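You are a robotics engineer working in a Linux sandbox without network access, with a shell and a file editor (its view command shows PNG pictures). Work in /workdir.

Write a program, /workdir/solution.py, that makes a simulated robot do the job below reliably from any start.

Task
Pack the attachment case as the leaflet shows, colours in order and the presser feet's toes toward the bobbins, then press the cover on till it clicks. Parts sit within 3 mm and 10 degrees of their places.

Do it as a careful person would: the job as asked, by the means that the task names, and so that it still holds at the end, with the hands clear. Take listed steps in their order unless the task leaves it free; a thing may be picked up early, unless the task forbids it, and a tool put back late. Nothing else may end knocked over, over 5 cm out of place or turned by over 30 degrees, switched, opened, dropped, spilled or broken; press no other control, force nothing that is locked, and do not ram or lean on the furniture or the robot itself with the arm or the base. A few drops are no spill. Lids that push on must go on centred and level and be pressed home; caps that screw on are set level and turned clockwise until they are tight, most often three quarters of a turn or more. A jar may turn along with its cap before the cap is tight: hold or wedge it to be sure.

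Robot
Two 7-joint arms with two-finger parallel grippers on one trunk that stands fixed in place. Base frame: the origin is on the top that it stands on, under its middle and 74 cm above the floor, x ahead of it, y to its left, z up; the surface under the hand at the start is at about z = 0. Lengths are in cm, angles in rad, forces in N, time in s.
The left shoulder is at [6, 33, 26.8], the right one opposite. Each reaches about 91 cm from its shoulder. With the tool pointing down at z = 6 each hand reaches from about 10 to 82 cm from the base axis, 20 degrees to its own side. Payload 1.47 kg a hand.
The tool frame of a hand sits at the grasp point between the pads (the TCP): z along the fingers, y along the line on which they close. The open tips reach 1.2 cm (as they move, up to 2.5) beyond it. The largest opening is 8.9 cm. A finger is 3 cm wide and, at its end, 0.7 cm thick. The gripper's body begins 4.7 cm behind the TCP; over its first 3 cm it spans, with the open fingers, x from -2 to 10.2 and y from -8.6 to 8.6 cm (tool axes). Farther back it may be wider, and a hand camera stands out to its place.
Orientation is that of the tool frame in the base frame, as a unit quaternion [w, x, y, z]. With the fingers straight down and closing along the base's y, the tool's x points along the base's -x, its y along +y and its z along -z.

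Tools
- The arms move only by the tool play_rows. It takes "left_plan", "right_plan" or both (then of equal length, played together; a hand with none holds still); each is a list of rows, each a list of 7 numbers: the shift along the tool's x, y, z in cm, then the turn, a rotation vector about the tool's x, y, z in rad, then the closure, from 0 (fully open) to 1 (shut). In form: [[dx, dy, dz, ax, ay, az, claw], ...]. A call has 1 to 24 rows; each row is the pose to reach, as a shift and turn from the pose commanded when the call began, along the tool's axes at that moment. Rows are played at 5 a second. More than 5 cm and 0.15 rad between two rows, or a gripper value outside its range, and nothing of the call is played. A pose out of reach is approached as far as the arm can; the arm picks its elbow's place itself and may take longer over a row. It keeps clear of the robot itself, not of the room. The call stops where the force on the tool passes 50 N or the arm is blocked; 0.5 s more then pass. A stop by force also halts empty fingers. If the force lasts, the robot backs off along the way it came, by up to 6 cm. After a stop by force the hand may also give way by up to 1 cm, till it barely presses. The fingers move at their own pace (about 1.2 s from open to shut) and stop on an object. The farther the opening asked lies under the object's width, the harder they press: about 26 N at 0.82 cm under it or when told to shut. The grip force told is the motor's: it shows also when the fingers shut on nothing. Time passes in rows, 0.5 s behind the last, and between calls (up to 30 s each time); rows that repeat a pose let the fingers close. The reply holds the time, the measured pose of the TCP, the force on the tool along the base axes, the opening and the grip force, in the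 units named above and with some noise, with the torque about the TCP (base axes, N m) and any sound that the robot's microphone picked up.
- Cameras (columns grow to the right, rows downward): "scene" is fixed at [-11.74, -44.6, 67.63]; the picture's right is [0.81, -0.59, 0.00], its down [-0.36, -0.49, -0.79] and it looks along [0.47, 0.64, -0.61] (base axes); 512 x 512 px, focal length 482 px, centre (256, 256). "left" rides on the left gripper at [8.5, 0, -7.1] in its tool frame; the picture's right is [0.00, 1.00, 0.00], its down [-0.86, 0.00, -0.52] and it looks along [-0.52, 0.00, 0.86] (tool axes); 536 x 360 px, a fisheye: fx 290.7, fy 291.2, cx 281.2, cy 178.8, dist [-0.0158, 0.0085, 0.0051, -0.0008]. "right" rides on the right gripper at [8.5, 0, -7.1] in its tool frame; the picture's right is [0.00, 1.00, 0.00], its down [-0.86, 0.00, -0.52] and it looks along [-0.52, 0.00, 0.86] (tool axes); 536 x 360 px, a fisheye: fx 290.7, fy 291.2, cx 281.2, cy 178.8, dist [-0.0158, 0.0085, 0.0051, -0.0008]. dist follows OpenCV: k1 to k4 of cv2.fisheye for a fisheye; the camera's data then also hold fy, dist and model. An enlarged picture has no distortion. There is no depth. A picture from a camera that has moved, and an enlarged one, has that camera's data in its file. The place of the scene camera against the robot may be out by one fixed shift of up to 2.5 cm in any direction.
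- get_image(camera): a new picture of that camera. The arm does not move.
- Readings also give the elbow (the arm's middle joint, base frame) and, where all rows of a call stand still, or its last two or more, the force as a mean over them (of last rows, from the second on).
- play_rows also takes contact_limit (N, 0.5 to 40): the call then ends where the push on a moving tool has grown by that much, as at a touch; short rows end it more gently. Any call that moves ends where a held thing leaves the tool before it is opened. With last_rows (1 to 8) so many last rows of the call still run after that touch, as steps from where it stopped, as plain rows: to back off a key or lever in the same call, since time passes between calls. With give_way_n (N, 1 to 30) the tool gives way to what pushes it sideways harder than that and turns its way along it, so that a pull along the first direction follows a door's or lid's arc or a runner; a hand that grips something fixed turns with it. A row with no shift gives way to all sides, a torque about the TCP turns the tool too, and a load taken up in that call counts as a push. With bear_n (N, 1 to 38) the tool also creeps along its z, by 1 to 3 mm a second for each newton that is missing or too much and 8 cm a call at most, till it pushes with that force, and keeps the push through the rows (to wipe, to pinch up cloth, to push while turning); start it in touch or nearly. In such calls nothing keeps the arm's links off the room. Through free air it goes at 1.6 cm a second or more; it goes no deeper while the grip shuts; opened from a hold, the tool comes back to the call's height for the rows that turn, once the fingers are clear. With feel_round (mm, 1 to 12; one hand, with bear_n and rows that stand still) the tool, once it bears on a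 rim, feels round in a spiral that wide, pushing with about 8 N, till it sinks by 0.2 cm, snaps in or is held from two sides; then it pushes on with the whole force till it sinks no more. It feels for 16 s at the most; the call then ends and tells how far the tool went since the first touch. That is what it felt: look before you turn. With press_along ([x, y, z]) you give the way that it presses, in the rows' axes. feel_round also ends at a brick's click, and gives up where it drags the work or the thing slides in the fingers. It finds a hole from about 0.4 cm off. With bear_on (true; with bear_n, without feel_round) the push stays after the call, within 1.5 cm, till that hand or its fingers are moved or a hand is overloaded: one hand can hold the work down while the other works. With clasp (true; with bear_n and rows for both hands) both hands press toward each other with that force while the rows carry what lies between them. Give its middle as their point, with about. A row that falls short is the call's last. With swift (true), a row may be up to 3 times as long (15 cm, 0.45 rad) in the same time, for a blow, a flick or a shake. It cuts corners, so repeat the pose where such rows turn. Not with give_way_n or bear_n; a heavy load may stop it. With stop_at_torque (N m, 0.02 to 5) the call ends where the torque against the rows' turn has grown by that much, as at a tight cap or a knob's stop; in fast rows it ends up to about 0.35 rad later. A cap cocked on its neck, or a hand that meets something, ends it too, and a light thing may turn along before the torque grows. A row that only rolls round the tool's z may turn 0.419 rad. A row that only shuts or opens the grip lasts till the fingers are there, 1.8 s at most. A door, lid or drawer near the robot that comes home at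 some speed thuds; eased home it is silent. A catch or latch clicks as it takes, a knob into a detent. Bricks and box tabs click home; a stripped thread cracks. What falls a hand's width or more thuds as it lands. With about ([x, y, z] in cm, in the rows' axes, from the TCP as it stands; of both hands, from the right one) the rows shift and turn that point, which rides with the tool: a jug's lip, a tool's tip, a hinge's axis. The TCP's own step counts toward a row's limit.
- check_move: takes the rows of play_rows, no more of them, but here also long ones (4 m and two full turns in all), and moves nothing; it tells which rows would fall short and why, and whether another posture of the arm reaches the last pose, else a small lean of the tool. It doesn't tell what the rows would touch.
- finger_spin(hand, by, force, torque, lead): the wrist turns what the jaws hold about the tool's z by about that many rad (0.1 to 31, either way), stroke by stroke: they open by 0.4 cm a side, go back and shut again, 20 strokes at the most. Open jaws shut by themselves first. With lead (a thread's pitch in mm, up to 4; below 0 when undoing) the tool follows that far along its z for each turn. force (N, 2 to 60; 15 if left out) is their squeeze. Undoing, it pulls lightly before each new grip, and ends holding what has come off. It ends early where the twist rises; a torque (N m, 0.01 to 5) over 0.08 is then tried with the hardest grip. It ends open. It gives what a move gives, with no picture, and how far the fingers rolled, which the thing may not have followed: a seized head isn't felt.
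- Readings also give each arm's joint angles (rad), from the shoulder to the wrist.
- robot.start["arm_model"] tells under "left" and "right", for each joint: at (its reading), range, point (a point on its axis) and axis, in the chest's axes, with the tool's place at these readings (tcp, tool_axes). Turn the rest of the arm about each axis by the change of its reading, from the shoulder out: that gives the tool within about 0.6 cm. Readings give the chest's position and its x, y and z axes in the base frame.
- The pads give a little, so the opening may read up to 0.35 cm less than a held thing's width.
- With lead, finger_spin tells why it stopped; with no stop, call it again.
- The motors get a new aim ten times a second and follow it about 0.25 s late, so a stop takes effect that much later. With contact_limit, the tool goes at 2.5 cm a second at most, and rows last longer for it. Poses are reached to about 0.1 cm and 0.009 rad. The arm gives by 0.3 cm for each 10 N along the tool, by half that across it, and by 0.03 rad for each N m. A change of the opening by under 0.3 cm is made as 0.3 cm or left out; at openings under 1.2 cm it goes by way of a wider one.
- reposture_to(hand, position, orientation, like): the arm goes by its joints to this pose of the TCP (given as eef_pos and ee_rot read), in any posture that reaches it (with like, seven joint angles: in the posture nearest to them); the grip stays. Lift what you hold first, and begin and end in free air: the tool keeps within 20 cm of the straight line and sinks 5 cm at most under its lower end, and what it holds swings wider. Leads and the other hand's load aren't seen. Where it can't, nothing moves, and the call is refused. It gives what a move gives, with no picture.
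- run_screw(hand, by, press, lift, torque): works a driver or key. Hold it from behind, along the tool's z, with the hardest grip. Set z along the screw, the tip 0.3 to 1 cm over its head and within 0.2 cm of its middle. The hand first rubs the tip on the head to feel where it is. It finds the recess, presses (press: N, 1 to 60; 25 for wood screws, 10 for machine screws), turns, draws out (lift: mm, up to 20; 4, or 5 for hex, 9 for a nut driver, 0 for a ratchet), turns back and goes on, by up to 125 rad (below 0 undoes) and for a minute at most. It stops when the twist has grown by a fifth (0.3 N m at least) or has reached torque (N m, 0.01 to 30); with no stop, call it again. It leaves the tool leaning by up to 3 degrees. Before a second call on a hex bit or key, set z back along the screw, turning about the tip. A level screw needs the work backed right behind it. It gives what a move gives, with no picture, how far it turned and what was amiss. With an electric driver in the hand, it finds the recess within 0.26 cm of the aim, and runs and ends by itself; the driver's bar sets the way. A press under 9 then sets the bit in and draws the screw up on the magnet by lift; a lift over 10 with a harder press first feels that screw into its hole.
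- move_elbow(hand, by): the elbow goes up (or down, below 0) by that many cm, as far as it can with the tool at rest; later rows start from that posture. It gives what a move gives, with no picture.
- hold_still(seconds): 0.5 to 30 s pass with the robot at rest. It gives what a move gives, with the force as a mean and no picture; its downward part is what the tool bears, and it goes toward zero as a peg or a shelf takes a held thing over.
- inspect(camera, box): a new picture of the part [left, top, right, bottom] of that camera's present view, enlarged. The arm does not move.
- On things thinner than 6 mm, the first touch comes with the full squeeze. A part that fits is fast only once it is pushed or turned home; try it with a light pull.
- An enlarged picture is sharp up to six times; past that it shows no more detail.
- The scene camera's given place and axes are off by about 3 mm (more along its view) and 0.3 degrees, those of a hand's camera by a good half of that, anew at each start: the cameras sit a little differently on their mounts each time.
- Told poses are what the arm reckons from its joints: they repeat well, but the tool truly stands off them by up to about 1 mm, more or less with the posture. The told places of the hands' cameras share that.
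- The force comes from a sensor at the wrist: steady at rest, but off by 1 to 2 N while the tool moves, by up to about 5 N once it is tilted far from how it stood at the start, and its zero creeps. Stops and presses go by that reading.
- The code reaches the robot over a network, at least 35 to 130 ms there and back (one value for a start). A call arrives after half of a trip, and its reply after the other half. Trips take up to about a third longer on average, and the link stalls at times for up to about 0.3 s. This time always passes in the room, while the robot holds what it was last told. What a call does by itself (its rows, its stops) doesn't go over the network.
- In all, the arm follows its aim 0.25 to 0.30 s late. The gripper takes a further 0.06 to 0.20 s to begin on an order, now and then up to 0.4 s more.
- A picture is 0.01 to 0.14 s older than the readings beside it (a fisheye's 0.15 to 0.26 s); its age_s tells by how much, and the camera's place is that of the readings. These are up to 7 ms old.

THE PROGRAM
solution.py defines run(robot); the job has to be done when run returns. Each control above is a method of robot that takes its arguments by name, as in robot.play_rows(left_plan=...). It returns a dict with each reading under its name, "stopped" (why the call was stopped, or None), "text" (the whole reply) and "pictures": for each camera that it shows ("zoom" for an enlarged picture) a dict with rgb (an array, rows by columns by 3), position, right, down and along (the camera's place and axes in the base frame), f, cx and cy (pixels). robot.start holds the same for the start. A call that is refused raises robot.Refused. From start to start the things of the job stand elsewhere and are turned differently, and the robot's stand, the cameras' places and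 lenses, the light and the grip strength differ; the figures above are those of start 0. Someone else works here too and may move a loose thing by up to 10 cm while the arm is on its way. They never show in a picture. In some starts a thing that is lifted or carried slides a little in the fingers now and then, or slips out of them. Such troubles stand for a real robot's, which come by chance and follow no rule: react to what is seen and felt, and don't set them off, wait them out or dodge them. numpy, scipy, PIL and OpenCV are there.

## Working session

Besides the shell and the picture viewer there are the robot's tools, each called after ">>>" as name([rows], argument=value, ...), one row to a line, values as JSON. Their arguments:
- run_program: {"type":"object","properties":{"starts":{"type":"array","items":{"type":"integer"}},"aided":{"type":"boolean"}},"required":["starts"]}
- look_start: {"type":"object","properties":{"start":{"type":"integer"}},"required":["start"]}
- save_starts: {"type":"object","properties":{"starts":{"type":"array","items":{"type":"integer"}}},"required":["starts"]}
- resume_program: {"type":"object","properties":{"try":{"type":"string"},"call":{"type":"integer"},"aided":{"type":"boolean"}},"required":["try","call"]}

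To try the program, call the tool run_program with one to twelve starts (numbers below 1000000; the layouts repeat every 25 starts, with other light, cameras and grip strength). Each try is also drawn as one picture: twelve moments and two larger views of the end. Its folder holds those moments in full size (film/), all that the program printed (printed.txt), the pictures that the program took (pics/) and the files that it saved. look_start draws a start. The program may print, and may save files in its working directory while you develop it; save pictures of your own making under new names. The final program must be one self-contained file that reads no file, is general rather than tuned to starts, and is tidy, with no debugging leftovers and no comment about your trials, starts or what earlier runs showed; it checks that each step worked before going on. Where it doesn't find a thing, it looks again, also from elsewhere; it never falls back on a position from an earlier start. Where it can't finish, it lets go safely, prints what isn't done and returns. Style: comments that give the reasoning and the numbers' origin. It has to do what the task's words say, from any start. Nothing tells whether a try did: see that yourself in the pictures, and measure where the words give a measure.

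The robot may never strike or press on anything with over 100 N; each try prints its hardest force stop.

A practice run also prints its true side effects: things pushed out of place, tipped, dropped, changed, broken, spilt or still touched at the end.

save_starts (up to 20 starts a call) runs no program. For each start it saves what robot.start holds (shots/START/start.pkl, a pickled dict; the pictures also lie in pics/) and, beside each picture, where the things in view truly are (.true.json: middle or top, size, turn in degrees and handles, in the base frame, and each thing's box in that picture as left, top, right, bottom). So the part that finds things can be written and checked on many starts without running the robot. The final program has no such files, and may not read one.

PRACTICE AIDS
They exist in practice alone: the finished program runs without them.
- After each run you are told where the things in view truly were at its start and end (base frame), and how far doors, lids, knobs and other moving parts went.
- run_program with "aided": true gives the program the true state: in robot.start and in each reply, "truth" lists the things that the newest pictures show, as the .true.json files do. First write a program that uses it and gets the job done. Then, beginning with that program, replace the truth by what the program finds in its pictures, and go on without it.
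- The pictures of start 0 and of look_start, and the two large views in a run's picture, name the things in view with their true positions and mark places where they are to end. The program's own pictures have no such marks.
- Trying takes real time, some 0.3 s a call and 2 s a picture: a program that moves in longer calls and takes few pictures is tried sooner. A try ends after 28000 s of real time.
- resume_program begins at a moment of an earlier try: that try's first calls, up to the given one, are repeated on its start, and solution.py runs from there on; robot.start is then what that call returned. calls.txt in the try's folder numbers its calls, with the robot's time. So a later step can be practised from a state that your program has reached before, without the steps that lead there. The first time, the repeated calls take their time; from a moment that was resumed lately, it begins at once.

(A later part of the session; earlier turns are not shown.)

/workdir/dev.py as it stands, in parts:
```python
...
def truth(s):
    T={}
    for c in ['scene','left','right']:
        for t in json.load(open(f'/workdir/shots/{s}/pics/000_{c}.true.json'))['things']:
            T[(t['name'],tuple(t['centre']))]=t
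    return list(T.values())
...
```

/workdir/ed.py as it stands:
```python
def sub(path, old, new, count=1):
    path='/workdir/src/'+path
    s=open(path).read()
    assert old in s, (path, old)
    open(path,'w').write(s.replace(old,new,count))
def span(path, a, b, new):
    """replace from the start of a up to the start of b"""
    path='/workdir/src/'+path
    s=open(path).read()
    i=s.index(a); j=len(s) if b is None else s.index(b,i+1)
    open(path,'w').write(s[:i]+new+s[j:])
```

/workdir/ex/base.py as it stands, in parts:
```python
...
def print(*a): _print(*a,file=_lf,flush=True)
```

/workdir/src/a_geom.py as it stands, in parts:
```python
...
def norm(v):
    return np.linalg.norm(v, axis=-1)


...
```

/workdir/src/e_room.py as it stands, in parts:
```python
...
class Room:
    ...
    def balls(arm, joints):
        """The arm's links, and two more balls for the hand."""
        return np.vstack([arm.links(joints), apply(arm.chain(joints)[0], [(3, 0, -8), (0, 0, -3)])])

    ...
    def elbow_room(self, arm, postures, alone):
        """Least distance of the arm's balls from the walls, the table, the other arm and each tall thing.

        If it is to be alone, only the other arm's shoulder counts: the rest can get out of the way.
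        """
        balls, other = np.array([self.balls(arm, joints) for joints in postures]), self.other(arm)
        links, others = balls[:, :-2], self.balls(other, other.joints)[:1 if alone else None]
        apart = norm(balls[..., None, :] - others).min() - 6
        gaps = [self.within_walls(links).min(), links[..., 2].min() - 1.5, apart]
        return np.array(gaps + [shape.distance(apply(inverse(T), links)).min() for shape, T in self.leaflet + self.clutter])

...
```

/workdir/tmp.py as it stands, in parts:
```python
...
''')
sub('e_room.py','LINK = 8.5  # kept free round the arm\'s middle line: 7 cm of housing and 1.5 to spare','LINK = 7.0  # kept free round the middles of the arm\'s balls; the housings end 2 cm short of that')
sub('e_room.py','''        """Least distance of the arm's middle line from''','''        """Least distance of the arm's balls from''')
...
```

```bash
cd /workdir && grep -n "rollout failed" v/sim_12_0.txt | cut -c1-200 | sed -n '1,30p'; grep -c "rollout failed" v/sim_12_0.txt; cat src/c_things.py | sed -n 1,222p
```

```text
4:rollout failed ('room', array([21.9, 25.3,  5.3, 25.4]), array([7., 7., 7., 7.]))
5:rollout failed ('room', array([21.9, 25.3,  5.3, 26.9]), array([7., 7., 7., 7.]))
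6:rollout failed ('room', array([19.7, 25.3,  5.3, 24.6]), array([7., 7., 7., 7.]))
7:rollout failed ('room', array([21.9, 25.3,  5.3, 25.3]), array([7., 7., 7., 7.]))
8:rollout failed ('room', array([21.9, 25.3,  5.3, 31.8]), array([7., 7., 7., 7.]))
9:rollout failed ('room', array([21.9, 25.3,  5.3, 31.9]), array([7., 7., 7., 7.]))
10:rollout failed ('room', array([18.8, 25.3,  5.3, 19.6]), array([7., 7., 7., 7.]))
11:rollout failed ('room', array([15.7, 25.3,  5.3, 18.9]), array([7., 7., 7., 7.]))
12:rollout failed ('room', array([21.4, 25.3,  5.3, 21.4]), array([7., 7., 7., 7.]))
13:rollout failed ('room', array([21.9, 25.3,  5.3, 30.7]), array([7., 7., 7., 7.]))
16:rollout failed ('room', array([40.4, 17.4,  6.9, 28.3]), array([7., 7., 7., 7.]))
17:rollout failed ('room', array([40.4, 17.4,  6.8, 28.3]), array([7., 7., 7., 7.]))
18:rollout failed ('room', array([40.3, 17.4,  6.9, 28.3]), array([7., 7., 7., 7.]))
19:rollout failed ('room', array([40.4, 17.4,  6.8, 28.3]), array([7., 7., 7., 7.]))
20:rollout failed ('room', array([39.3, 17.4,  6.8, 26.3]), array([7., 7., 7., 7.]))
21:rollout failed ('room', array([39.4, 17.4,  6.8, 26.3]), array([7., 7., 7., 7.]))
22:rollout failed ('room', array([39.4, 17.4,  6.8, 26.3]), array([7., 7., 7., 7.]))
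23:rollout failed ('room', array([39.3, 17.4,  6.8, 26.3]), array([7., 7., 7., 7.]))
24:rollout failed ('room', array([33.7, 17.4,  6.8, 19.9]), array([7., 7., 7., 7.]))
25:rollout failed ('room', array([33.7, 17.4,  6.8, 20.2]), array([7., 7., 7., 7.]))
28:rollout failed ('room', array([39.7, 17.4,  6.8, 28.3]), array([7., 7., 7., 7.]))
29:rollout failed ('room', array([39. , 17.4,  6.8, 26.1]), array([7., 7., 7., 7.]))
30:rollout failed ('room', array([33.7, 17.4,  6.8, 19.8]), array([7., 7., 7., 7.]))
31:rollout failed ('room', array([39.4, 17.4,  6.8, 28.3]), array([7., 7., 7., 7.]))
32:rollout failed ('room', array([39.6, 17.4,  6.9, 28.3]), array([7., 7., 7., 7.]))
33:rollout failed ('room', array([40. , 17.4,  6.9, 28.3]), array([7., 7., 7., 7.]))
34:rollout failed ('room', array([39.1, 17.4,  6.8, 26.3]), array([7., 7., 7., 7.]))
35:rollout failed ('room', array([39.1, 17.4,  6.8, 26. ]), array([7., 7., 7., 7.]))
36:rollout failed ('room', array([33.7, 17.4,  6.8, 19.9]), array([7., 7., 7., 7.]))
37:rollout failed ('room', array([38.7, 17.4,  6.8, 25.9]), array([7., 7., 7., 7.]))
2270


# ----------------------------------------------------------------------------
# The things of the job. All sizes are measured from enlarged hand-camera views.
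# ----------------------------------------------------------------------------

FOAM_TOP, POCKET_FLOOR, PEG_TOP, BASE_TOP = 1.57, 1.22, 2.5, 1.0
POCKET_PLAY = 0.06  # between a part and each wall of its pocket


def bobbin_shape():
    shape = Shape(0.1)
    shape.lathe((1.043, 0, SHARP), (1.043, 0.9, SHARP))
    for z, face in ((0, -1), (0.9, 1)):
        shape.ring(0, 0, 0.31, z, (-1, 0), (0, face))
    return shape


def foot_shape(width, length):
    """A sole with a needle slot in its toe (toward -y) and a forked shank near its heel."""
    shape = Shape(0.1)
    y, slot, fork = length / 2 - 0.85, 0.105, 0.175
    shape.block(0, 0, width, length, 0, 0.4, 0.09)
    shape.rim(0, y, 0.8, 1.0, 2.4, EZ, 0.055)
    shape.posts(0, y, 0.8, 1.0, 0.4, 2.4, 0.055)
    shape.box(0, y, 0.8, 1.0, 0.4, 1.5)
    shape.rim(0, y, 0.8, 2 * fork, 1.5, EZ, shows=SHARP)
    for side in (-1, 1):
        shape.box(0, y + side * (0.5 + fork) / 2, 0.8, 0.5 - fork, 1.5, 2.4)
        shape.line((-0.4, y + side * fork, 2.4), (0.4, y + side * fork, 2.4), -side * EY, EZ, shows=SHARP)
        for other in (-1, 1):
            prong = (0.4 * other, y + side * fork)
            shape.line((*prong, 1.5), (*prong, 2.4), -side * EY, other * EX, shows=SHARP)
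            z = 0.2 + 0.2 * other
            shape.line((side * slot, -length / 2, z), (side * slot, -0.21, z), -side * EX, other * EZ, shows=SHARP)
    return shape


def bobbin_case_shape():
    shape = Shape(0.1)
    shape.lathe((1.15, 0.1, SHARP), (1.15, 1.06, OUTLINE), (0.95, 1.36, SHARP))
    shape.block(0, 0, 1.8, 0.5, 1.36, 1.48, 0.04)
    return shape


def pack_shape():
    shape = Shape(0.12)
    shape.block(0, 0, 4.8, 2.2, 0, 1.5, 0.07)
    return shape


def oil_shape():
    shape = Shape(0.12)
    shape.lathe((1.3, 0.1, SHARP), (1.3, 2.4, SHARP), (0.65, 3.0, INNER), (0.65, 3.6, OUTLINE), (0.2, 4.2, SHARP))
    return shape


def guide_shape():
    shape = Shape(0.1)
    shape.block(0, 0, 1.9, 3.4, 0, 0.57, 0.09)
    shape.block(0, 0, 1.2, 2.6, 0.57, 1.6, 0.11)
    shape.rim(0, 0, 1.2, 2.6, 0.57, EZ, shows=INNER)
    return shape


def handle_shape():
    """The cover's handle, in the cover's frame."""
    shape = Shape(0.15)
    shape.block(0, 0, 6.9, 1.58, 5.2, 7.0, 0.29)
    shape.rim(0, 0, 6.9, 1.58, 5.22, -EZ, 0.29)
    return shape


def cover_shape():
    """Of the clear shell only the top's rim shows well, and it hides nothing."""
    shape = Shape(0.5)
    shape.rim(0, 0, 20.16, 13.85, 5.2, EZ, shows=SHARP)
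    shape.include(handle_shape(), 0, 0, 0)
    return shape


def leaflet_shape():
    """An A3 card that leans back by 27 degrees, from the middle of its foot; its prop ends 19.3 cm behind."""
    shape = Shape(1.0)
    top, front = np.array([0, 13.5, 26.5]), unit(np.array([0, -26.5, 13.5]))
    for end, out in ((0 * top, -unit(top)), (top, unit(top))):
        shape.line(end - 21 * EX, end + 21 * EX, front, out, shows=SHARP)
    for side in (-1, 1):
        shape.line(side * 21 * EX, top + side * 21 * EX, front, side * EX, shows=SHARP)
    return shape


def leaflet_body():
    """The leaflet as a stair of boxes, 0.3 cm too large for the error of its pose."""
    shape = Shape(1.0)
    for z in np.arange(0, 27, 1.5):
        front = z * 13.5 / 26.5 - 0.3
        shape.box(0, (front + 19.6) / 2, 42.6, 19.6 - front, z, z + 1.5)
    return shape


def case_shape(parts, contents):
    """The case with the edges of those seats that are still empty and, if asked for, of the parts in the others."""
    shape = Shape(0.5)
    shape.block(0, 0, 21, 14.6, 0, BASE_TOP, 0.12)
    shape.rim(0, 0, 19.6, 13.2, FOAM_TOP, EZ, shows=OUTLINE)
    shape.step = 0.25
    for part in parts:
        x, y, z = part.seat[:3, 3]
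        half = np.array(part.shape.solids[0][3:5]) + POCKET_PLAY
        if part.packed:
            if contents:
                # Their edges are sampled three times as densely as the case's.
                shape.include(part.shape, x, y, z, 0.3, FOAM_TOP - 0.01)
        elif part.on_peg:
            shape.ring(x, y, 0.157, PEG_TOP, (1, 1), (0, 1))
        else:
            # A pale floor shows against the dark foam: up to the near rim, and to the foot of the far wall.
            for z, shows in ((FOAM_TOP, OUTLINE), (POCKET_FLOOR, INNER)):
                if part.round:
                    shape.ring(x, y, half[0], z, (-1, 0), (0, 1), shows)
                else:
                    shape.rim(x, y, *2 * half, z, EZ, hole=True, shows=shows)
    return shape


class Part:
    """A thing of the job, and what is known of where it is: its pose T, or None.

    seat: its place in the case's frame (x to the robot's right, y away from it).
    alike: the turn about z after which it looks the same; 0 for any.
    holds: (direction in which the jaws may close, width there); 'None' is any direction.
    pinch: the point between the fingertips, in its own frame.
    hue: of its colour, in degrees; None for bare metal and black.
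    shown: how far toward the camera it is held from the fingers' middle, lest they hide it.
    """

    def __init__(self, name, shape, seat, alike, holds, pinch, hue=None, shown=0.0):
        self.name, self.shape, self.body, self.seat = name, shape, shape, pose(seat)
        self.alike, self.holds, self.pinch, self.hue, self.shown = alike, holds, np.array(pinch, float), hue, shown
        self.round = any(direction is None for direction, _ in holds)
        self.on_peg = seat[2] == FOAM_TOP  # bobbins: they have no upside
        self.lettered = name.endswith("pack")
        self.T, self.merit, self.packed = None, 0.0, False
        self.last_seen, self.steps, self.failed = None, 0, []

    @property
    def middle(self):
        return np.mean(self.body.bounds, 0)

    @property
    def place(self):
        return apply(self.T, self.middle)

    @property
    def standing(self):
        return lean_of(self.T) < 0.06

    def lose(self):
        if self.merit == 1:
            self.last_seen = self.place
        self.T, self.merit, self.packed = None, 0.0, False

    def aligned(self, T, like):
        """Of the poses that look the same as T, the one whose yaw is nearest to that of like."""
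        turn = yaw_of(inverse(T) @ like)
        return T @ pose(turn=(self.alike * round(turn / self.alike) if self.alike else turn) * EZ)


def job_parts():
    """The parts in the leaflet's order, with the seats that it shows for them."""
    parts = []
    for i, (colour, hue) in enumerate((("red", 0), ("yellow", 50), ("green", 140), ("blue", 220))):
        parts.append(Part(colour + " bobbin", bobbin_shape(), (-7.5 + 3.6 * i, -4.5, FOAM_TOP), 0,
                          [(None, 2.1)], (0, 0, 0.2), hue))
    for name, x, size, hue in (("zip", -7.7, (1.1, 3.6), None), ("gliding", -4.1, (1.6, 3.0), None),
                               ("hemming", -0.5, (2.2, 2.5), 42)):
        parts.append(Part(name + " foot", foot_shape(*size), (x, -0.2, POCKET_FLOOR), 2 * PI,
                          [(PI / 2, 1.0), (0, 0.8)], (0, size[1] / 2 - 0.85, 0.9), hue, 0.8))
    for y in (-4.3, -0.3):
        parts.append(Part("bobbin case", bobbin_case_shape(), (7.4, y, POCKET_FLOOR), PI,
                          [(None, 2.3)], (0, 0, 0.5)))
    for colour, x, hue in (("orange", -6.4, 25), ("purple", -0.2, 290)):
        parts.append(Part(colour + " needle pack", pack_shape(), (x, 4.4, POCKET_FLOOR), PI,
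                          [(PI / 2, 2.2), (0, 4.8)], (0, 0, 0.55), hue))
    parts.append(Part("oil bottle", oil_shape(), (7.0, 4.0, POCKET_FLOOR), 0, [(None, 2.6)], (0, 0, 0.7), 50))
    parts.append(Part("seam guide", guide_shape(), (3.4, -0.2, POCKET_FLOOR), PI,
                      [(0, 1.2), (PI / 2, 2.6)], (0, 0, 0.75), None, 0.7))
    return parts


def job_cover():
    cover = Part("cover", cover_shape(), (0, 0, BASE_TOP), PI, [(PI / 2, 1.6), (0, 6.9)], (0, 0, 5.4), 220)
    cover.body = Shape(1)
    cover.body.box(0, 0, 20.4, 14, 0, 5.2)
    cover.body.box(0, 0, 6.9, 1.6, 5.2, 7.0)
    return cover


def job_case(parts):
    case = Part("case", Shape(1), (0, 0, 0), 2 * PI, [], (0, 0, 0))
    case.body.box(0, 0, 21, 14.6, 0, BASE_TOP)
    case.body.box(0, 0, 19.6, 13.2, 0, FOAM_TOP)
    for part in parts:
        if part.on_peg:
            case.body.cone(*part.seat[:2, 3], 0.27, 0.27, FOAM_TOP, PEG_TOP)
    return case


def tip_reach(gap):
    """How far the fingertips reach beyond the TCP: they swing on 5.5 cm links, 1.24 when open."""
    return 1.24 + np.sqrt(5.5 ** 2 - (gap / 2 - 0.9) ** 2) - 4.204


def gripper_shape(gap):
    """Fingertips, fingers, knuckles, body and camera in the tool frame."""
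    shape, tip = Shape(1), tip_reach(gap)
    for side in (-1, 1):
        for width, thick, z0, z1 in ((3, 0.75, tip - 1.25, tip), (3, 1.4, tip - 4, tip - 1.25), (3.4, 4.2, -4.7, tip - 4)):
            shape.box(0, side * (gap + thick) / 2, width, thick, z0, z1)
    shape.box(0, 0, 7, 10.4, -12, -4.7)
    return shape
```

```bash
cd /workdir && ls runs | tr '\n' ' '; for d in runs/*; do if [ -f $d/printed.txt ]; then echo "$d: $(tail -1 $d/printed.txt | cut -c1-100)"; fi; done | tail -60
```

```text
003_start7 004_start7 005_start0 006_start11 006_start20 006_start8 007_start0 008_start0 009_start0 010_start0 011_start0 012_start0 012_start21 012_start3 013_start12 013_start14 013_start17 013_start19 013_start21 013_start24 013_start6 013_start8 014_start0 015_start1 015_start2 015_start3 015_start4 016_start10 016_start13 016_start16 016_start18 016_start2 016_start5 017_start1 017_start2 018_start2 019_start2 020_start0 020_start14 020_start21 020_start4 022_start4 023_start12 023_start14 023_start21 023_start23 023_start24 023_start3 023_start6 023_start9 024_start0 025_start0 026_start0 runs/004_start7: right [250, 0, 450, 150] (536, 536, 3) {'position': array([ 29.12, -10.72,  41.69]), 'right': array(
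runs/005_start0: {'stopped': None, 'text': "left hand would fall short: row 1 (row 1: the arm would meet the robot's 
runs/006_start11: right go [ 26.37 -10.52  10.36] -4.74 0 err [0.01 0.   0.05] [-0.001  0.001 -0.003] q [ 0.389 -0.396
runs/006_start20: right go [36.34 -8.32 10.64] 0.13 0.54 err [ 0.02 -0.06 -0.06] [-0.006  0.004  0.002] q [ 0.244  0.3
runs/006_start8: right go [ 46.51 -17.9    9.34] -0.2 0.54 err [0.01 0.06 0.03] [-0.003  0.001 -0.002] q [ 2.557 -0.6
runs/007_start0: 
runs/008_start0: 
runs/009_start0: 
runs/010_start0: 
runs/011_start0: 
runs/012_start0: 
runs/012_start21: <run_path>.Mishap: the move was stopped: stopped in row 12 (left hand): the arm was blocked (forearm
runs/012_start3: 
runs/013_start12: 
runs/013_start14: 
runs/013_start17: 
runs/013_start19: 
runs/013_start21: 
runs/013_start24: 
runs/013_start6: 
runs/013_start8: 
runs/014_start0: IndexError: list index out of range
runs/015_start1: not done: ['green bobbin', 'blue bobbin', 'zip foot', 'gliding foot', 'hemming foot', 'bobbin case',
runs/015_start2: not done: ['bobbin case', 'bobbin case', 'orange needle pack', 'purple needle pack', 'oil bottle', '
runs/015_start3: not done: ['blue bobbin', 'hemming foot', 'cover']
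runs/015_start4: not done: ['yellow bobbin', 'zip foot', 'gliding foot', 'cover']
runs/016_start10: 
runs/016_start13: 
runs/016_start16: 
runs/016_start18: 
runs/016_start2: 
runs/016_start5: seam guide: no arm can take it where it lies
runs/017_start1: All parts are packed, and the cover has clicked home.
runs/017_start2: All parts are packed, and the cover has clicked home.
runs/018_start2: twist land rms [0.022 0.03  0.035 0.004 0.003 0.005] desc rms [0.032 0.023 0.041 0.003 0.003 0.003] 
runs/019_start2: 
runs/020_start0: All parts are packed, and the cover has clicked home.
runs/020_start14: Not done: bobbin case, cover
runs/020_start21: Not done: cover
runs/020_start4: All parts are packed, and the cover has clicked home.
runs/022_start4: orange needle pack: it is not where it was
runs/023_start12: Not done: cover
runs/023_start14: All parts are packed, and the cover has clicked home.
runs/023_start21: All parts are packed, and the cover has clicked home.
runs/023_start23: All parts are packed, and the cover has clicked home.
runs/023_start24: Not done: orange needle pack, cover
runs/023_start3: All parts are packed, and the cover has clicked home.
runs/023_start6: Not done: red bobbin, yellow bobbin, green bobbin, blue bobbin, zip foot, gliding foot, hemming foot
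runs/023_start9: Not done: blue bobbin, zip foot, gliding foot, hemming foot, orange needle pack, oil bottle, cover
runs/024_start0: 
runs/025_start0: <run_path>.Mishap: the arm fell short of its goal
runs/026_start0: 
```

```bash
cd /workdir && cat src/b_view.py src/f_find.py
```

```text
# ----------------------------------------------------------------------------
# Pictures, and fitting a shape's edges to them
# ----------------------------------------------------------------------------

FEW_EDGES = 30  # fewer samples than this, half a bobbin's rim, can fit by chance and count for less


class View:
    """A picture, its camera's pose, and the (shape, pose) pairs known to stand in the way."""

    def __init__(self, picture, camera, screens=()):
        self.data = picture
        self.image = picture["rgb"].astype(np.float32)
        self.smooth = cv2.GaussianBlur(self.image, (0, 0), 1.0)
        self.camera = camera
        self.screens = list(screens)
        self._lines = {}

    @property
    def eye(self):
        return self.camera[:3, 3]

    def pixels(self, points):
        """Array coordinates (column, row) of points; the told centre counts from a pixel's corner."""
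        c = (np.asarray(points, float) - self.eye) @ self.camera[:3, :3]
        if self.data.get("model") == "fisheye":
            r = np.hypot(c[..., 0], c[..., 1]) + 1e-9
            angle = np.minimum(np.arctan2(r, c[..., 2]), 1.5)
            scale = angle * np.polyval([*self.data["dist"][::-1], 1], angle ** 2) / r
        else:
            scale = 1 / np.maximum(c[..., 2], 1e-3)
        focal = (self.data["f"], self.data.get("fy", self.data["f"]))
        return c[..., :2] * scale[..., None] * focal + (self.data["cx"] - 0.5, self.data["cy"] - 0.5)

    def inside(self, uv, border=0):
        rows, columns = self.image.shape[:2]
        return ((uv >= border) & (uv <= (columns - 1 - border, rows - 1 - border))).all(-1)

    def sample(self, uv):
        uv = uv.astype(np.float32)
        return cv2.remap(self.image, uv[..., 0], uv[..., 1], cv2.INTER_LINEAR,
                         borderMode=cv2.BORDER_REPLICATE)

    def scale_at(self, point):
        """Pixels per cm at a point."""
        return self.data["f"] / norm(point - self.eye)

    def sees(self, points):
        """Which points are in the picture and, with 0.3 mm to spare, behind none of the screens."""
        seen = self.inside(self.pixels(points), 4)
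        for shape, T in self.screens:
            back = inverse(T)
            seen &= ~shape.blocks(apply(back, points), apply(back, self.eye), -0.03)
        return seen

    def edges_of(self, shape, T):
        """A posed shape's visible edges: points, pixels, normals in the picture, weights."""
        point, along, weight = shape.outline(apply(inverse(T), self.eye))
        point, along, weight = apply(T, point[weight > 0]), along[weight > 0] @ T[:3, :3].T, weight[weight > 0]
        seen = self.sees(point)
        point, along, uv = point[seen], along[seen], self.pixels(point[seen])
        run = self.pixels(point + 0.01 * along) - uv
        # An edge that is seen end-on is short in the picture, and counts as little.
        length = np.minimum(norm(run) / (0.01 * self.scale_at(point)), 1)
        return point, uv, unit(run)[:, ::-1] * (1, -1), weight[seen] * length

    def nearest_edges(self, uv, normal, reach):
        """Offset (px) along each normal to the likeliest edge, and its strength from 0 to 1."""
        t = np.arange(-int(2.5 * reach + 4), int(2.5 * reach + 4) + 1)
        lines = uv[:, None] + normal[:, None] * t[:, None]
        along = (normal[:, ::-1] * (-1, 1))[:, None]
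        # Three parallel lines, 2 px apart, average the grain out.
        profile = sum(self.sample(lines + k * along) for k in (-2, 0, 2)) / 3
        slope = norm(gaussian_filter1d(profile, 1.0, axis=1, order=1))
        peak = (slope[:, 1:-1] >= slope[:, :-2]) & (slope[:, 1:-1] > slope[:, 2:])
        merit = peak * (edge_strength(slope) * slope ** 0.3)[:, 1:-1] * np.exp(-t[1:-1] ** 2 / (2 * reach ** 2))
        row, i = np.arange(len(uv)), merit.argmax(1) + 1
        left, top, right = slope[row, i - 1], slope[row, i], slope[row, i + 1]
        offset = t[i] + np.clip(0.5 * (left - right) / np.minimum(left - 2 * top + right, -1e-6), -1, 1)
        return offset, edge_strength(top) * (merit.max(1) > 0)

    def line_field(self, blur):
        """Per pixel, the nearby edges' strength times exp(2i * their normal's angle).

        Doubling the angle makes light-to-dark equal dark-to-light (bare metal shows
        both), and lets clutter of all directions cancel.
        """
        blur = round(max(blur, 1.0), 1)
        if blur not in self._lines:
            gx, gy = (cv2.Sobel(self.smooth, cv2.CV_32F, i, 1 - i, scale=1 / 8) for i in (1, 0))
            doubled = ((gx + 1j * gy) ** 2).sum(2)
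            slope = np.sqrt(abs(doubled))
            crest = slope / (cv2.dilate(slope, np.ones((3, 3))) + 1e-6)
            field = doubled / (abs(doubled) + 1e-6) * edge_strength(slope) * crest ** 4
            real, imag = (cv2.GaussianBlur(part.astype(np.float32), (0, 0), blur) for part in (field.real, field.imag))
            self._lines[blur] = (real + 1j * imag) * blur
        return self._lines[blur]


def edge_strength(slope):
    """Grain makes slopes of about 1 grey level a pixel, true edges 4 and more."""
    return slope ** 2 / (slope ** 2 + 3.0 ** 2)


def support(shape, T, view):
    """The share of a posed shape's visible edges that the picture bears out."""
    point, uv, normal, weight = view.edges_of(shape, T)
    if not len(point):
        return 0.0
    # The shapes are true to about 0.15 mm, the edge finder to a pixel.
    slack = np.hypot(1.0, 0.015 * view.scale_at(T[:3, 3]))
    offset, strength = view.nearest_edges(uv, normal, slack)
    return (weight * strength * np.exp(-(offset / slack) ** 2 / 2)).sum() / max(weight.sum(), FEW_EDGES)


def fit(shape, start, views, spread, reach, frame=None):
    """The pose near start at which the shape's edges lie on those of the pictures.

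    spread: how far (cm, rad) it may be off along and about the axes of frame.
    reach: how far (cm) edges are sought at first; this narrows to a pixel or two.
    """
    frame = start if frame is None else frame
    local, axes = inverse(frame) @ start, frame[:3, :3].T
    x, stiffness = np.zeros(6), 1 / np.array(spread, float) ** 2
    for wideness in [*np.linspace(1, 0, 7), 0]:
        T, A, b = frame @ pose(x[:3], x[3:]) @ local, np.diag(stiffness), -stiffness * x
        for view in views:
            point, uv, normal, weight = view.edges_of(shape, T)
            if len(point) < 6:
                continue
            scale = view.scale_at(T[:3, 3])
            last = np.hypot(1.0, 0.012 * scale)
            pixels = last * max(reach * scale / last, 1) ** wideness
            offset, strength = view.nearest_edges(uv, normal, pixels)
            # Neighbouring samples err together, so each counts as no better than the reach.
            weight = weight * strength / (1 + (offset / (0.6 * pixels)) ** 2) / pixels ** 2
            moves = [*axes, *(np.cross(axis, point - apply(frame, x[:3])) for axis in axes)]
            J = np.stack([((view.pixels(point + 1e-4 * m) - uv) * normal).sum(1) / 1e-4 for m in moves], 1)
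            A, b = A + J.T @ (weight[:, None] * J), b + J.T @ (weight * offset)
        x += np.linalg.solve(A, b)
    return frame @ pose(x[:3], x[3:]) @ local


def scan(shape, poses, view, span, step, directions=(EX, EY)):
    """Each pose slid by up to span along the directions to where it suits the picture best.

    Returns (score, pose) pairs, the best first. Over such short slides the
    outline keeps its look, so it is only shifted in the picture.
    """
    field = view.line_field(0.7 * step * view.scale_at(poses[0][:3, 3]))
    steps = np.arange(-round(span / step), round(span / step) + 1) * step
    slides = np.stack(np.meshgrid(*[steps] * len(directions)), -1).reshape(-1, len(directions)) @ directions
    found = []
    for T in poses:
        point, uv, normal, weight = view.edges_of(shape, T)
        if len(point) < 6:
            found.append((0.0, T))
            continue
        middle = point.mean(0)
        at = np.rint(uv + (view.pixels(middle + slides) - view.pixels(middle))[:, None]).astype(int)
        lines = field[np.clip(at[..., 1], 0, field.shape[0] - 1), np.clip(at[..., 0], 0, field.shape[1] - 1)]
        score = (lines @ (weight * (normal[:, 0] - 1j * normal[:, 1]) ** 2)).real / max(weight.sum(), FEW_EDGES)
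        found.append((score.max(), shifted(T, slides[score.argmax()])))
    return sorted(found, key=first, reverse=True)


# ----------------------------------------------------------------------------
# Finding things in a picture
# ----------------------------------------------------------------------------

def tints(rgb):
    """Greenness, blueness and brightness as logarithms, so that shade changes only the last."""
    r, g, b = np.moveaxis(np.log(np.asarray(rgb, np.float32) + 3), -1, 0)
    return np.stack([g - (r + b) / 2, b - r, (r + g + b) / 3], -1)


def blurred(image, cm):
    return cv2.GaussianBlur(image.astype(np.float32), (0, 0), cm / CELL)


def peaks(points, strength, least):
    """The points of a map's peaks that are 2.5 cm apart or more, the strongest first."""
    top = (strength == cv2.dilate(strength, disc(2.5))) & (strength > least)
    return list(points[top][np.argsort(-strength[top])])


def silhouette(shape, T, view, grow=0.0):
    """The pixels that a posed shape covers, grown by so many cm."""
    mask = np.zeros(view.image.shape[:2], np.uint8)
    for corners in shape.corners():
        cv2.fillConvexPoly(mask, cv2.convexHull(np.rint(view.pixels(apply(T, corners))).astype(np.int32)), 1)
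    if grow:
        return cv2.distanceTransform(1 - mask, cv2.DIST_L2, 3) <= grow * view.scale_at(T[:3, 3])
    return mask > 0


class Chart:
    """A picture laid out on the grid, as if all it shows were at height z."""

    def __init__(self, view, z=0.0):
        self.view, self.points = view, cell_points(z)
        self.uv, ray = view.pixels(self.points).astype(np.float32), self.points - view.eye
        # Beyond 63 degrees from the vertical, things hide each other and smear out.
        self.seen = view.inside(self.uv, 3) & (norm(ray[..., :2]) < -2 * ray[..., 2])
        self.seen[self.seen] = view.sees(self.points[self.seen])
        self.tint = tints(self.laid_out(view.smooth))
        # The table is the greenest of the large surfaces: 0.06 greener than wall and paper, whatever the
        # colour cast. What is dark is too grainy to tell, and only green parts pass 0.18.
        soft = blurred(self.tint, 0.6)
        lit = np.vstack([soft[self.seen & (soft[..., 2] > 3.5) & (soft[..., 0] < 0.18)], (0.1, 0, 4.5)])
        self.green = np.median(lit[lit[:, 0] > np.percentile(lit[:, 0], 95) - 0.03], 0)
        self.table = self.seen & (norm((soft - self.green) / (0.04, 0.09, 0.7)) < 1)

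    def laid_out(self, image):
        return cv2.remap(image.astype(np.float32), self.uv, None, cv2.INTER_LINEAR)

    @cached_property
    def oddness(self):
        """How unlike the bare table round it each cell is (1 is clearly so), and how much of that there is."""
        bare = opened(self.table, 1.0)
        for _ in range(2):
            weight = blurred(bare, 2.0)
            around = blurred(self.tint * bare[..., None], 2.0) / (weight[..., None] + 1e-6)
            # These spreads are some three times the grain's and the soft shadows'.
            odd = norm((self.tint - around) / (0.05, 0.08, 0.17))
            bare &= odd < 1
        return odd, weight

    def empty_at(self, point):
        near = norm(self.points[..., :2] - point[:2]) < 1.2
        return (self.table & (self.oddness[0] < 0.7))[near].all()

    def specks(self, known):
        """Where something of a part's size lies on the table, other than the known (shape, pose) pairs."""
        odd, weight = self.oddness
        foreign = cv2.morphologyEx(((odd > 1) | (weight < 0.02) | ~self.seen).astype(np.uint8), cv2.MORPH_CLOSE, disc(0.5))
        # What holds a disc of 6 cm is too large for a part.
        explained = cv2.dilate(opened(foreign, 3.0).astype(np.uint8), disc(0.5)) > 0
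        for shape, T in known:
            explained |= self.laid_out(silhouette(shape, T, self.view, 0.6)) > 0.5
        strength = blurred(np.clip(odd - 0.6, 0, 1.5) * ~explained * self.seen, 0.7)
        return [point for point in peaks(self.points, strength, 0.3) if weight[cell_of(point)] > 0.15]

    def main_table(self):
        """The points of the largest stretch of bare table."""
        _, labels = cv2.connectedComponents(opened(self.table, 2.0).astype(np.uint8))
        sizes = np.bincount(labels[labels > 0], minlength=2)
        return self.points[labels == sizes[1:].argmax() + 1]


def match(evidence, weights, size, yaws):
    """Score and pose at which a pattern of weights(x, y) suits a map best; a full match scores 1."""
    n = round(size / CELL)
    x, y = np.mgrid[-n:n + 1, -n:n + 1] * CELL
    found = []
    for yaw in yaws:
        c, s = np.cos(yaw), np.sin(yaw)
        pattern = weights(c * x + s * y, c * y - s * x).astype(np.float32)
        score = cv2.filter2D(evidence.astype(np.float32), -1, pattern / abs(pattern).sum(), borderType=cv2.BORDER_CONSTANT)
        i, j = np.unravel_index(score.argmax(), CELLS)
        found.append((score[i, j], upright(*CORNER + np.array([i, j]) * CELL, 0, yaw)))
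    return max(found, key=first)


def within(x, y, width, length):
    return (abs(x) < width / 2) & (abs(y) < length / 2)


def spot_case(view, parts):
    """Score and rough pose of the case: dark foam on lighter table, broken by its pockets."""
    def weights(x, y):
        local = np.dstack([x, y, np.full_like(x, 1.8)])
        pockets = np.any([p.shape.distance(apply(inverse(p.seat), local)) < 0 for p in parts if not p.on_peg], 0)
        return 2.0 * within(x, y, 21, 14.6) - within(x, y, 24, 17.6) - 2.0 * pockets

    chart = Chart(view, FOAM_TOP)
    dark = np.clip((chart.green[2] - 0.35 - chart.tint[..., 2]) / 0.2, -1, 1) * chart.seen
    return match(dark, weights, 15, np.arange(72) * PI / 36)


def spot_cover(view):
    """Score and rough pose of the cover: a bar 0.6 bluer than the table, amid a shell 0.1 bluer."""
    def weights(x, y):
        return 6.0 * within(x, y, 7, 1.6) - (within(x, y, 12, 9) & ~within(x, y, 9, 4))

    chart = Chart(view, 6.5)
    _, blue, bright = np.moveaxis(blurred(chart.tint - chart.green, 0.3), -1, 0)
    evidence = 1.0 * (blue > 0.3) - ((abs(blue - 0.11) < 0.07) & (bright > -0.4))
    return match(evidence * chart.seen, weights, 8, np.arange(24) * PI / 24)


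def spot_leaflet(charts, where):
    """Score and pose of the leaflet, from the line on which its face meets the table."""
    def weights(x, y):
        return (1.0 * within(x, y - 1.25, 42, 2) - within(x, y + 1.25, 42, 2)
                - 4.0 * within(abs(x) - 23, y - 1.25, 3, 2))

    paper = [c.seen & ~c.table & (c.tint[..., 2] > c.green[2] - 0.25) for c in charts]
    evidence = sum(1.0 * p - c.table for p, c in zip(paper, charts)) / np.maximum(sum(c.seen for c in charts), 1)
    score, T = match(evidence * where, weights, 26, np.arange(144) * PI / 72)
    for reach in (1.5, 0.6):
        T = fit(leaflet_shape(), T, [chart.view for chart in charts], (0.5, 0.3, 0.01, 1e-4, 1e-4, 0.01), reach)
    return score, T


def strays(view, case, parts):
    """Where something lies on the case that is neither foam, pocket, peg nor a packed part."""
    def slab(part, z, more):
        kind, _, _, a, b, _, _ = part.shape.solids[0]
        shape = Shape(1)
        shape.solids.append((kind, 0, 0, a + more, b + more, z, z))
        return silhouette(shape, case @ part.seat, view)

    top, peg = Shape(1), Shape(1)
    top.box(0, 0, 19.2, 12.8, FOAM_TOP, FOAM_TOP)
    peg.cone(0, 0, 0.45, 0.45, 0, 1.1)
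    foam, depth = silhouette(top, case, view), FOAM_TOP - POCKET_FLOOR
    floors, free = np.zeros_like(foam), np.ones_like(foam)
    for part in parts:
        if part.packed:
            free &= ~silhouette(part.shape, case @ part.seat, view, 0.25)
        if part.on_peg:
            foam &= ~silhouette(peg, case @ part.seat, view)
        else:
            foam &= ~slab(part, depth, 0.25)
            floors |= slab(part, 0, -0.1) & slab(part, depth, -0.1)
    tint, odd = tints(view.smooth), np.zeros(foam.shape, np.float32)
    # The spreads are three times the grain's, which is coarser on the dark foam.
    for region, spread in ((foam & free, (0.1, 0.2, 0.45)), (floors & free, (0.08, 0.14, 0.5))):
        if region.any():
            odd[region] = np.clip(norm((tint[region] - np.median(tint[region], 0)) / spread) - 0.7, 0, 1)
    chart = Chart(view, FOAM_TOP + 0.6)
    odd = chart.laid_out(cv2.GaussianBlur(odd, (0, 0), 0.6 * view.scale_at(case[:3, 3])))
    return peaks(chart.points, odd * chart.seen, 0.15)


def hued(view, hue):
    """The pixels within 28 degrees of a hue; for None, those of bare metal or black."""
    h, saturation, value = cv2.split(cv2.cvtColor(view.smooth / 255, cv2.COLOR_RGB2HSV))
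    # Table and metal stay under 0.2 of saturation, the coloured parts over 0.3; black is too grainy to tell.
    coloured = (saturation > 0.25) & (value > 0.12)
    return ~coloured if hue is None else coloured & (abs((h - hue + 180) % 360 - 180) < 28)


def merit(part, T, view):
    """How well a picture shows a part at T: the support of its edges, if it has the right colour."""
    covered = silhouette(part.shape, T, view)
    share = hued(view, part.hue)[covered].mean() if covered.any() else 0
    return support(part.shape, T, view) * min(1, share / (0.85 if part.hue is None else 0.15)) ** 2


def lettering_suits(part, T, view):
    """Whether a pack shows letters on its top and on no other long face; its edges don't tell the faces apart."""
    for face in (EZ, -EZ, EY, -EY):
        line = apply(T, part.middle + face * np.ptp(part.shape.bounds, axis=0) / 2 + np.linspace(-1.7, 1.7, 70)[:, None] * EX)
        seen = view.sees(line)
        if (T[:3, :3] @ face) @ unit(view.eye - line[35]) > 0.3 and seen.sum() > 30:
            rgb = view.sample(view.pixels(line)[None])[0]
            white = gaussian_filter1d(rgb.min(1) / (rgb.max(1) + 10), 0.7)
            # Along a face's middle the whiteness ripples by 0.08 or more with letters, by about 0.01 without.
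            if (abs(white - gaussian_filter1d(white, 6))[seen].mean() > 0.035) != (face[2] > 0):
                return False
    return True


def joint_merit(part, T, views):
    """The mean merit in several pictures; each may be 0.5 mm off, as the told poses are."""
    def in_view(view):
        own = fit(part.shape, T, [view], [0.04] * 3 + [1e-3] * 3, 0.06)
        return merit(part, own, view) * (0.6 if part.lettered and not lettering_suits(part, own, view) else 1)

    return np.mean([in_view(view) for view in views])


def locate(part, view, rough, span):
    """Merit and pose of a part that rests as at rough, but up to span away and, if it stands, turned any way."""
    def spun(T, yaws):
        return [turned(T, apply(T, part.middle), yaw * EZ) for yaw in yaws]

    stands = lean_of(rough) < 0.06
    coarse = np.arange(0, max(part.alike, 0.1) - 0.01, PI / 12) if stands else [0]
    fine = np.linspace(-0.15, 0.15, 7) if part.alike or not stands else [0]
    found = []
    for _, T in scan(part.shape, spun(rough, coarse), view, span, 0.14)[:3]:
        T = scan(part.shape, spun(T, fine), view, 0.25, 0.05)[0][1]
        T = fit(part.shape, T, [view], (0.1, 0.1, 0.02, 0.002, 0.002, max(fine) + 0.002), 0.06, pose(apply(T, part.middle)))
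        found.append((merit(part, T, view), T))
    return max(found, key=first)


@lru_cache(maxsize=None)
def stances(part, propped):
    """The ways a part can lie on a level top: on the faces of its hull or, propped on something, any way up."""
    hull = ConvexHull(part.shape.hull)
    a, b, c = np.moveaxis(hull.points[hull.simplices], 1, 0)
    downs = hull.equations[np.argsort(-norm(np.cross(b - a, c - a))), :3]
    if propped:
        # Steps of the golden angle spread 60 directions evenly over the sphere.
        z, angle = np.linspace(-0.98, 0.98, 60), 2.4 * np.arange(60)
        downs = np.vstack([downs, np.c_[np.sqrt(1 - z * z) * np.cos(angle), np.sqrt(1 - z * z) * np.sin(angle), z]])
    if part.round:
        downs = np.c_[norm(downs[:, :2]), 0 * downs[:, 0], -abs(downs[:, 2]) if part.on_peg else downs[:, 2]]
    elif part.alike == PI:
        downs = downs * np.where(downs[:, :1] + 0.3 * downs[:, 1:2] < 0, (-1, -1, 1), 1)
    kept = []
    for down in downs:
        if all(down @ other < np.cos(0.25) for other in kept):
            kept.append(down)
    turns = [unit(np.cross(down, -EZ) + 1e-9 * EY) * np.arccos(np.clip(-down[2], -1, 1)) for down in kept]
    poses = [pose(turn=turn) @ pose(-part.middle) for turn in turns]
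    return [shifted(T, -part.shape.lowest(T) * EZ) for T in poses]


def tumbled(part, views, near, floor, hints=(), propped=False):
    """Merit and pose of a part that lies as hinted, or any way up within 1.5 cm of near on a floor about that high."""
    starts, found, skin = list(hints), [], part.shape.skin(0.4)
    poses = [[upright(*near[:2], floor, yaw) @ stance for yaw in np.arange(24) * PI / 12]
             for stance in stances(part, propped)]
    for view in views:
        guesses = sum((scan(part.shape, turns, view, 1.5, 0.16)[:2] for turns in poses), [])
        for _, T in sorted(guesses, key=first, reverse=True)[:12]:
            sight = unit(apply(T, part.middle) - view.eye)
            # One picture leaves the distance open, and with it the floor's height; a second one tells it.
            for other in (other for other in views if other is not view):
                T = scan(part.shape, [T], other, 1.8, 0.1, [sight])[0][1]
            starts.append(T)
    spread = (0.15, 0.15, 0.15 if len(views) > 1 else 0.05, 0.12, 0.12, 0.15)
    for T in starts:
        for reach in (0.2, 0.08):
            T = fit(part.shape, T, views, spread, reach, pose(apply(T, part.middle)))
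        # It can't be in the table or in another thing; of the case's foam, the pockets take 0.35 cm away.
        points = apply(T, skin)
        if min([points[:, 2].min()] + [distances(body, points).min() for body in views[0].screens[1:]]) > -0.6:
            found.append((np.mean([support(part.shape, T, view) for view in views]), T))
    best = sorted(found, key=first, reverse=True)[:12]
    return max(((joint_merit(part, T, views), T) for _, T in best), key=first, default=(0.0, pose(near)))


def fallen_cover(cover, views, near):
    """Support and pose of a cover that lies on other things, up to 6 cm from near and 5 cm above the table.

    Its handle is found first, since a tilt hardly changes its look; the far rim then tells the tilt.
    """
    def in_all(T):
        return np.mean([support(cover.shape, T, view) for view in views])

    handle, found = handle_shape(), []
    poses = [upright(*near[:2], z, yaw) for z in (0.5, 2.5, 4.5) for yaw in np.arange(32) * PI / 32]
    for view, other in (views, views[::-1]):
        for _, T in scan(handle, poses, view, 6, 0.2)[:5]:
            T = scan(handle, [T], other, 3, 0.12, [unit(apply(T, cover.pinch) - view.eye)])[0][1]
            T = fit(handle, T, views, (0.3, 0.3, 0.3, 0.05, 0.15, 0.1), 0.4, T @ pose(cover.pinch))
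            tilts = [T @ pose(cover.pinch, (a, b, 0)) @ pose(-cover.pinch)
                     for a in np.linspace(-0.4, 0.4, 11) for b in (-0.12, -0.06, 0, 0.06, 0.12)]
            for _, T in scan(cover.shape, tilts, view, 0.4, 0.2)[:2]:
                T = fit(cover.shape, T, views, (0.2, 0.2, 0.2, 0.05, 0.05, 0.05), 0.4, T @ pose(cover.pinch))
                found.append((in_all(T), T))
    return max(found, key=first)


def refine(shape, rough, view, turn, level=False):
    """Support and pose of a large flat thing within 1.2 cm and turn (rad) of rough; if level, at its height and tilt."""
    poses = [rough @ pose(turn=angle * EZ) for angle in np.linspace(-turn, turn, 2 * round(turn / 0.03) + 1)]
    spread = (0.5, 0.5, 0.01, 0.0005, 0.0005, 0.03) if level else (0.5, 0.5, 0.4, 0.01, 0.01, 0.03)
    starts = [rough] + [T for _, T in scan(shape, poses, view, 1.2, 0.15)[:2]]
    fits = [fit(shape, T, [view], spread, 0.25) for T in starts]
    return max(((support(shape, T, view), T) for T in fits), key=first)
```

```bash
cd /workdir && python - <<'E'
from ed import *
sub('e_room.py','''        apart = norm(balls[..., None, :] - others).min() - 6
''','''        # The robot itself keeps its arms apart, so here their balls may touch.
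        apart = norm(balls[..., None, :] - others).min() - 4.5
''')
E
cat lib.py | head -40; cat dev.py | head -40; time python sim.py 0 0 12 6
```

```text
import os
os.environ["OMP_NUM_THREADS"]=os.environ["OPENBLAS_NUM_THREADS"]="1"
import glob
for f in sorted(glob.glob('/workdir/src/[a-y]_*.py')): exec(compile(open(f).read(),f,'exec'))
from dev import load,truth,montage,pickle,json
_a=0.5428
M0=pose((8.5,0,-7.1));M0[:3,:3]=np.array([[0,1,0],[-np.cos(_a),0,-np.sin(_a)],[-np.sin(_a),0,np.cos(_a)]]).T
def mkview(p,fix=np.eye(4)):
    T=pose(p['tp']);T[:3,:3]=p['tR']
    V=View(p,T@M0@fix,[(gripper_shape(p.get('gap',8.9)),T)]);V.tool=T
    return V
def draw(V,items,gain=1.4):
    im=np.clip(V.image*gain,0,255).astype(np.uint8).copy()
    for S,T in items:
        P,uv,n,w=V.edges_of(S,T)
        if not len(P): continue
        sl=np.hypot(1.0,0.015*V.scale_at(T[:3,3]));o,st=V.nearest_edges(uv,n,sl);g=st*np.exp(-(o/sl)**2/2)
        for (u,v),a,b in zip(uv,g,w): cv2.circle(im,(int(u*16+.5),int(v*16+.5)),20 if b>.3 else 10,(255,0,0) if a<.3 else (0,255,255),-1,cv2.LINE_AA,4)
    return im
def pics(run):
    out=[];f=open(f'/workdir/runs/{run}/z.pkl','rb')
    while True:
        try:p=pickle.load(f)
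        except EOFError:break
        p['rgb']=cv2.imdecode(p.pop('png'),1);out.append(p)
    return out
def pv(p,mount=None):
    V=View(p,p['T']@(p['mount'] if mount is None else mount),[(gripper_shape(p['gap']),p['T'])]);V.tool=p['T'];return V
def log(*a):pass
def tag(*a):pass
np.set_printoptions(suppress=True,linewidth=200,precision=3)
class FakeRobot:
    def __init__(s,n): s.start=load(n)
_ST={'arms':[]}
import pickle,json,numpy as np,cv2
def load(s): return pickle.load(open(f'/workdir/shots/{s}/start.pkl','rb'))
def truth(s):
    T={}
    for c in ['scene','left','right']:
        for t in json.load(open(f'/workdir/shots/{s}/pics/000_{c}.true.json'))['things']:
            T[(t['name'],tuple(t['centre']))]=t
    return list(T.values())
def project(p,X):
    X=np.asarray(X,float)
    d=X-np.asarray(p['position'])
    x=d@np.asarray(p['right']);y=d@np.asarray(p['down']);z=d@np.asarray(p['along'])
    if p.get('model')=='fisheye':
        r=np.hypot(x,y)+1e-12; th=np.arctan2(r,z); k=p['dist']; t2=th*th
        td=th*(1+t2*(k[0]+t2*(k[1]+t2*(k[2]+t2*k[3]))))
        return np.stack([p['cx']+p['f']*td*x/r,p['cy']+p['fy']*td*y/r],-1)
    return np.stack([p['cx']+p['f']*x/z,p['cy']+p.get('fy',p['f'])*y/z],-1)
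def sample(p,X):
    uv=project(p,X).astype(np.float32)
    return cv2.remap(p['rgb'],uv[...,0],uv[...,1],cv2.INTER_CUBIC)
def readpic(path):
    p=json.load(open(path.replace('.png','.json')))
    p={k:(np.array(v) if isinstance(v,list) else v) for k,v in p.items()}
    p['rgb']=cv2.imread(path)[...,::-1].copy()
    return p
def montage(ims,cols,path,size=None):
    if size: ims=[cv2.resize(i,size,interpolation=cv2.INTER_AREA) for i in ims]
    h=max(i.shape[0] for i in ims);w=max(i.shape[1] for i in ims)
    rows=(len(ims)+cols-1)//cols
    m=np.zeros((rows*h,cols*w,3),np.uint8)
    for k,i in enumerate(ims):
        if i.ndim==2: i=np.dstack([i]*3)
        m[k//cols*h:k//cols*h+i.shape[0],k%cols*w:k%cols*w+i.shape[1]]=i
    cv2.imwrite(path,m[...,::-1])
12 0 BAD ['cover'] t 294 cpu 10 steps 25 max 12 drops 0 puts 0 failopt 0 parks 4 j3 0.8 top 5.5 mis 4 
6 0 ok t 330 cpu 33 steps 18 max 2 drops 0 puts 3 failopt 22 parks 4 j3 0.7 top 7.1 mis 0 
real	0m44.838s
user	0m44.372s
sys	0m0.364s
```

```bash
cd /workdir && grep -v "^elbow" v/sim_12_0.txt | tail -40 | cut -c1-200; python - <<'E'
from dev import *
for t in truth(12): print(t['name'],t['centre'],t.get('yaw'))
E
```

```text
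gripped 4.699999999999999 [ 0.  0. -0.] [0. 0. 0.]
carry 23 top 4.2
probe orange needle pack short -0.02 side [-0.  0.] [0. 0. 0.]
== purple needle pack [ 51.   -18.3    0.75]
parked left 1.0 40 36.0
option right purple needle pack cost 3.2 w 2.20 1.4 lean 0.00 put 0.00 twists -0.49 0.48 goal [30.4 13.7  1.2] 26
gripped 2.1000000000000036 [ 0. -0.  0.] [0. 0. 0.]
carry 24 top 5.5
probe purple needle pack short -0.02 side [0. 0.] [0. 0. 0.]
== oil bottle [22.2  -8.8   2.15]
option right oil bottle cost 0.4 w 2.60 1.4 lean 0.00 put 0.00 twists -0.67 -0.50 goal [30.   6.5  1.2] 12
gripped 2.497674264857265 [-0.  0.  0.] [0. 0. 0.]
carry 10 top 4.2
probe oil bottle short -0.11 side [0. 0.] [0. 0. 0.]
== seam guide [ 38.6 -11.    0.8]
option right seam guide cost 0.7 w 1.20 1.4 lean 0.00 put 0.00 twists -0.50 -1.15 goal [25.8 10.1  1.2] 10
gripped 1.1000000000000019 [-0.  0. -0.] [0. 0. 0.]
carry 16 top 5.4
probe seam guide short -0.02 side [0. 0.] [0. 0. 0.]
== cover [23.  38.9  3.5]
== cover [23.  38.9  3.5]
cover: no arm can take it where it lies
MISHAP cover no arm can take it where it lies
== cover False
== cover [23.  38.9  3.5]
== cover [23.  38.9  3.5]
cover: no arm can take it where it lies
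MISHAP cover no arm can take it where it lies
== cover False
== cover [23.  38.9  3.5]
== cover [23.  38.9  3.5]
cover: no arm can take it where it lies
MISHAP cover no arm can take it where it lies
== cover False
== cover [23.  38.9  3.5]
== cover [23.  38.9  3.5]
cover: no arm can take it where it lies
MISHAP cover no arm can take it where it lies
== cover False
parked right -1.0 40 36.0
plastic bobbin [11.5, 4.4, 0.5] -3.0
plastic bobbin [38.0, 4.0, 0.5] 49.0
plastic bobbin [32.4, -16.3, 0.5] -135.0
plastic bobbin [38.6, -31.1, 0.5] -132.0
bobbin case [26.7, -33.1, 0.7] 82.0
bobbin case [37.3, 22.7, 0.7] -63.0
zip foot [29.9, -11.0, 1.2] 175.0
gliding foot [20.8, -3.1, 1.2] -148.0
hemming foot [25.4, -1.5, 1.2] 10.0
needle pack [28.1, -27.5, 0.8] 23.0
needle pack [51.0, -18.3, 0.8] 170.0
oil bottle [22.2, -8.8, 2.1] 78.0
seam guide [38.6, -11.0, 0.8] 96.0
clear cover [23.0, 38.9, 3.5] 108.0
case leaflet [52.6, 16.8, 13.3] -92.0
winder leaflet [32.9, -70.0, 13.3] -90.0
```

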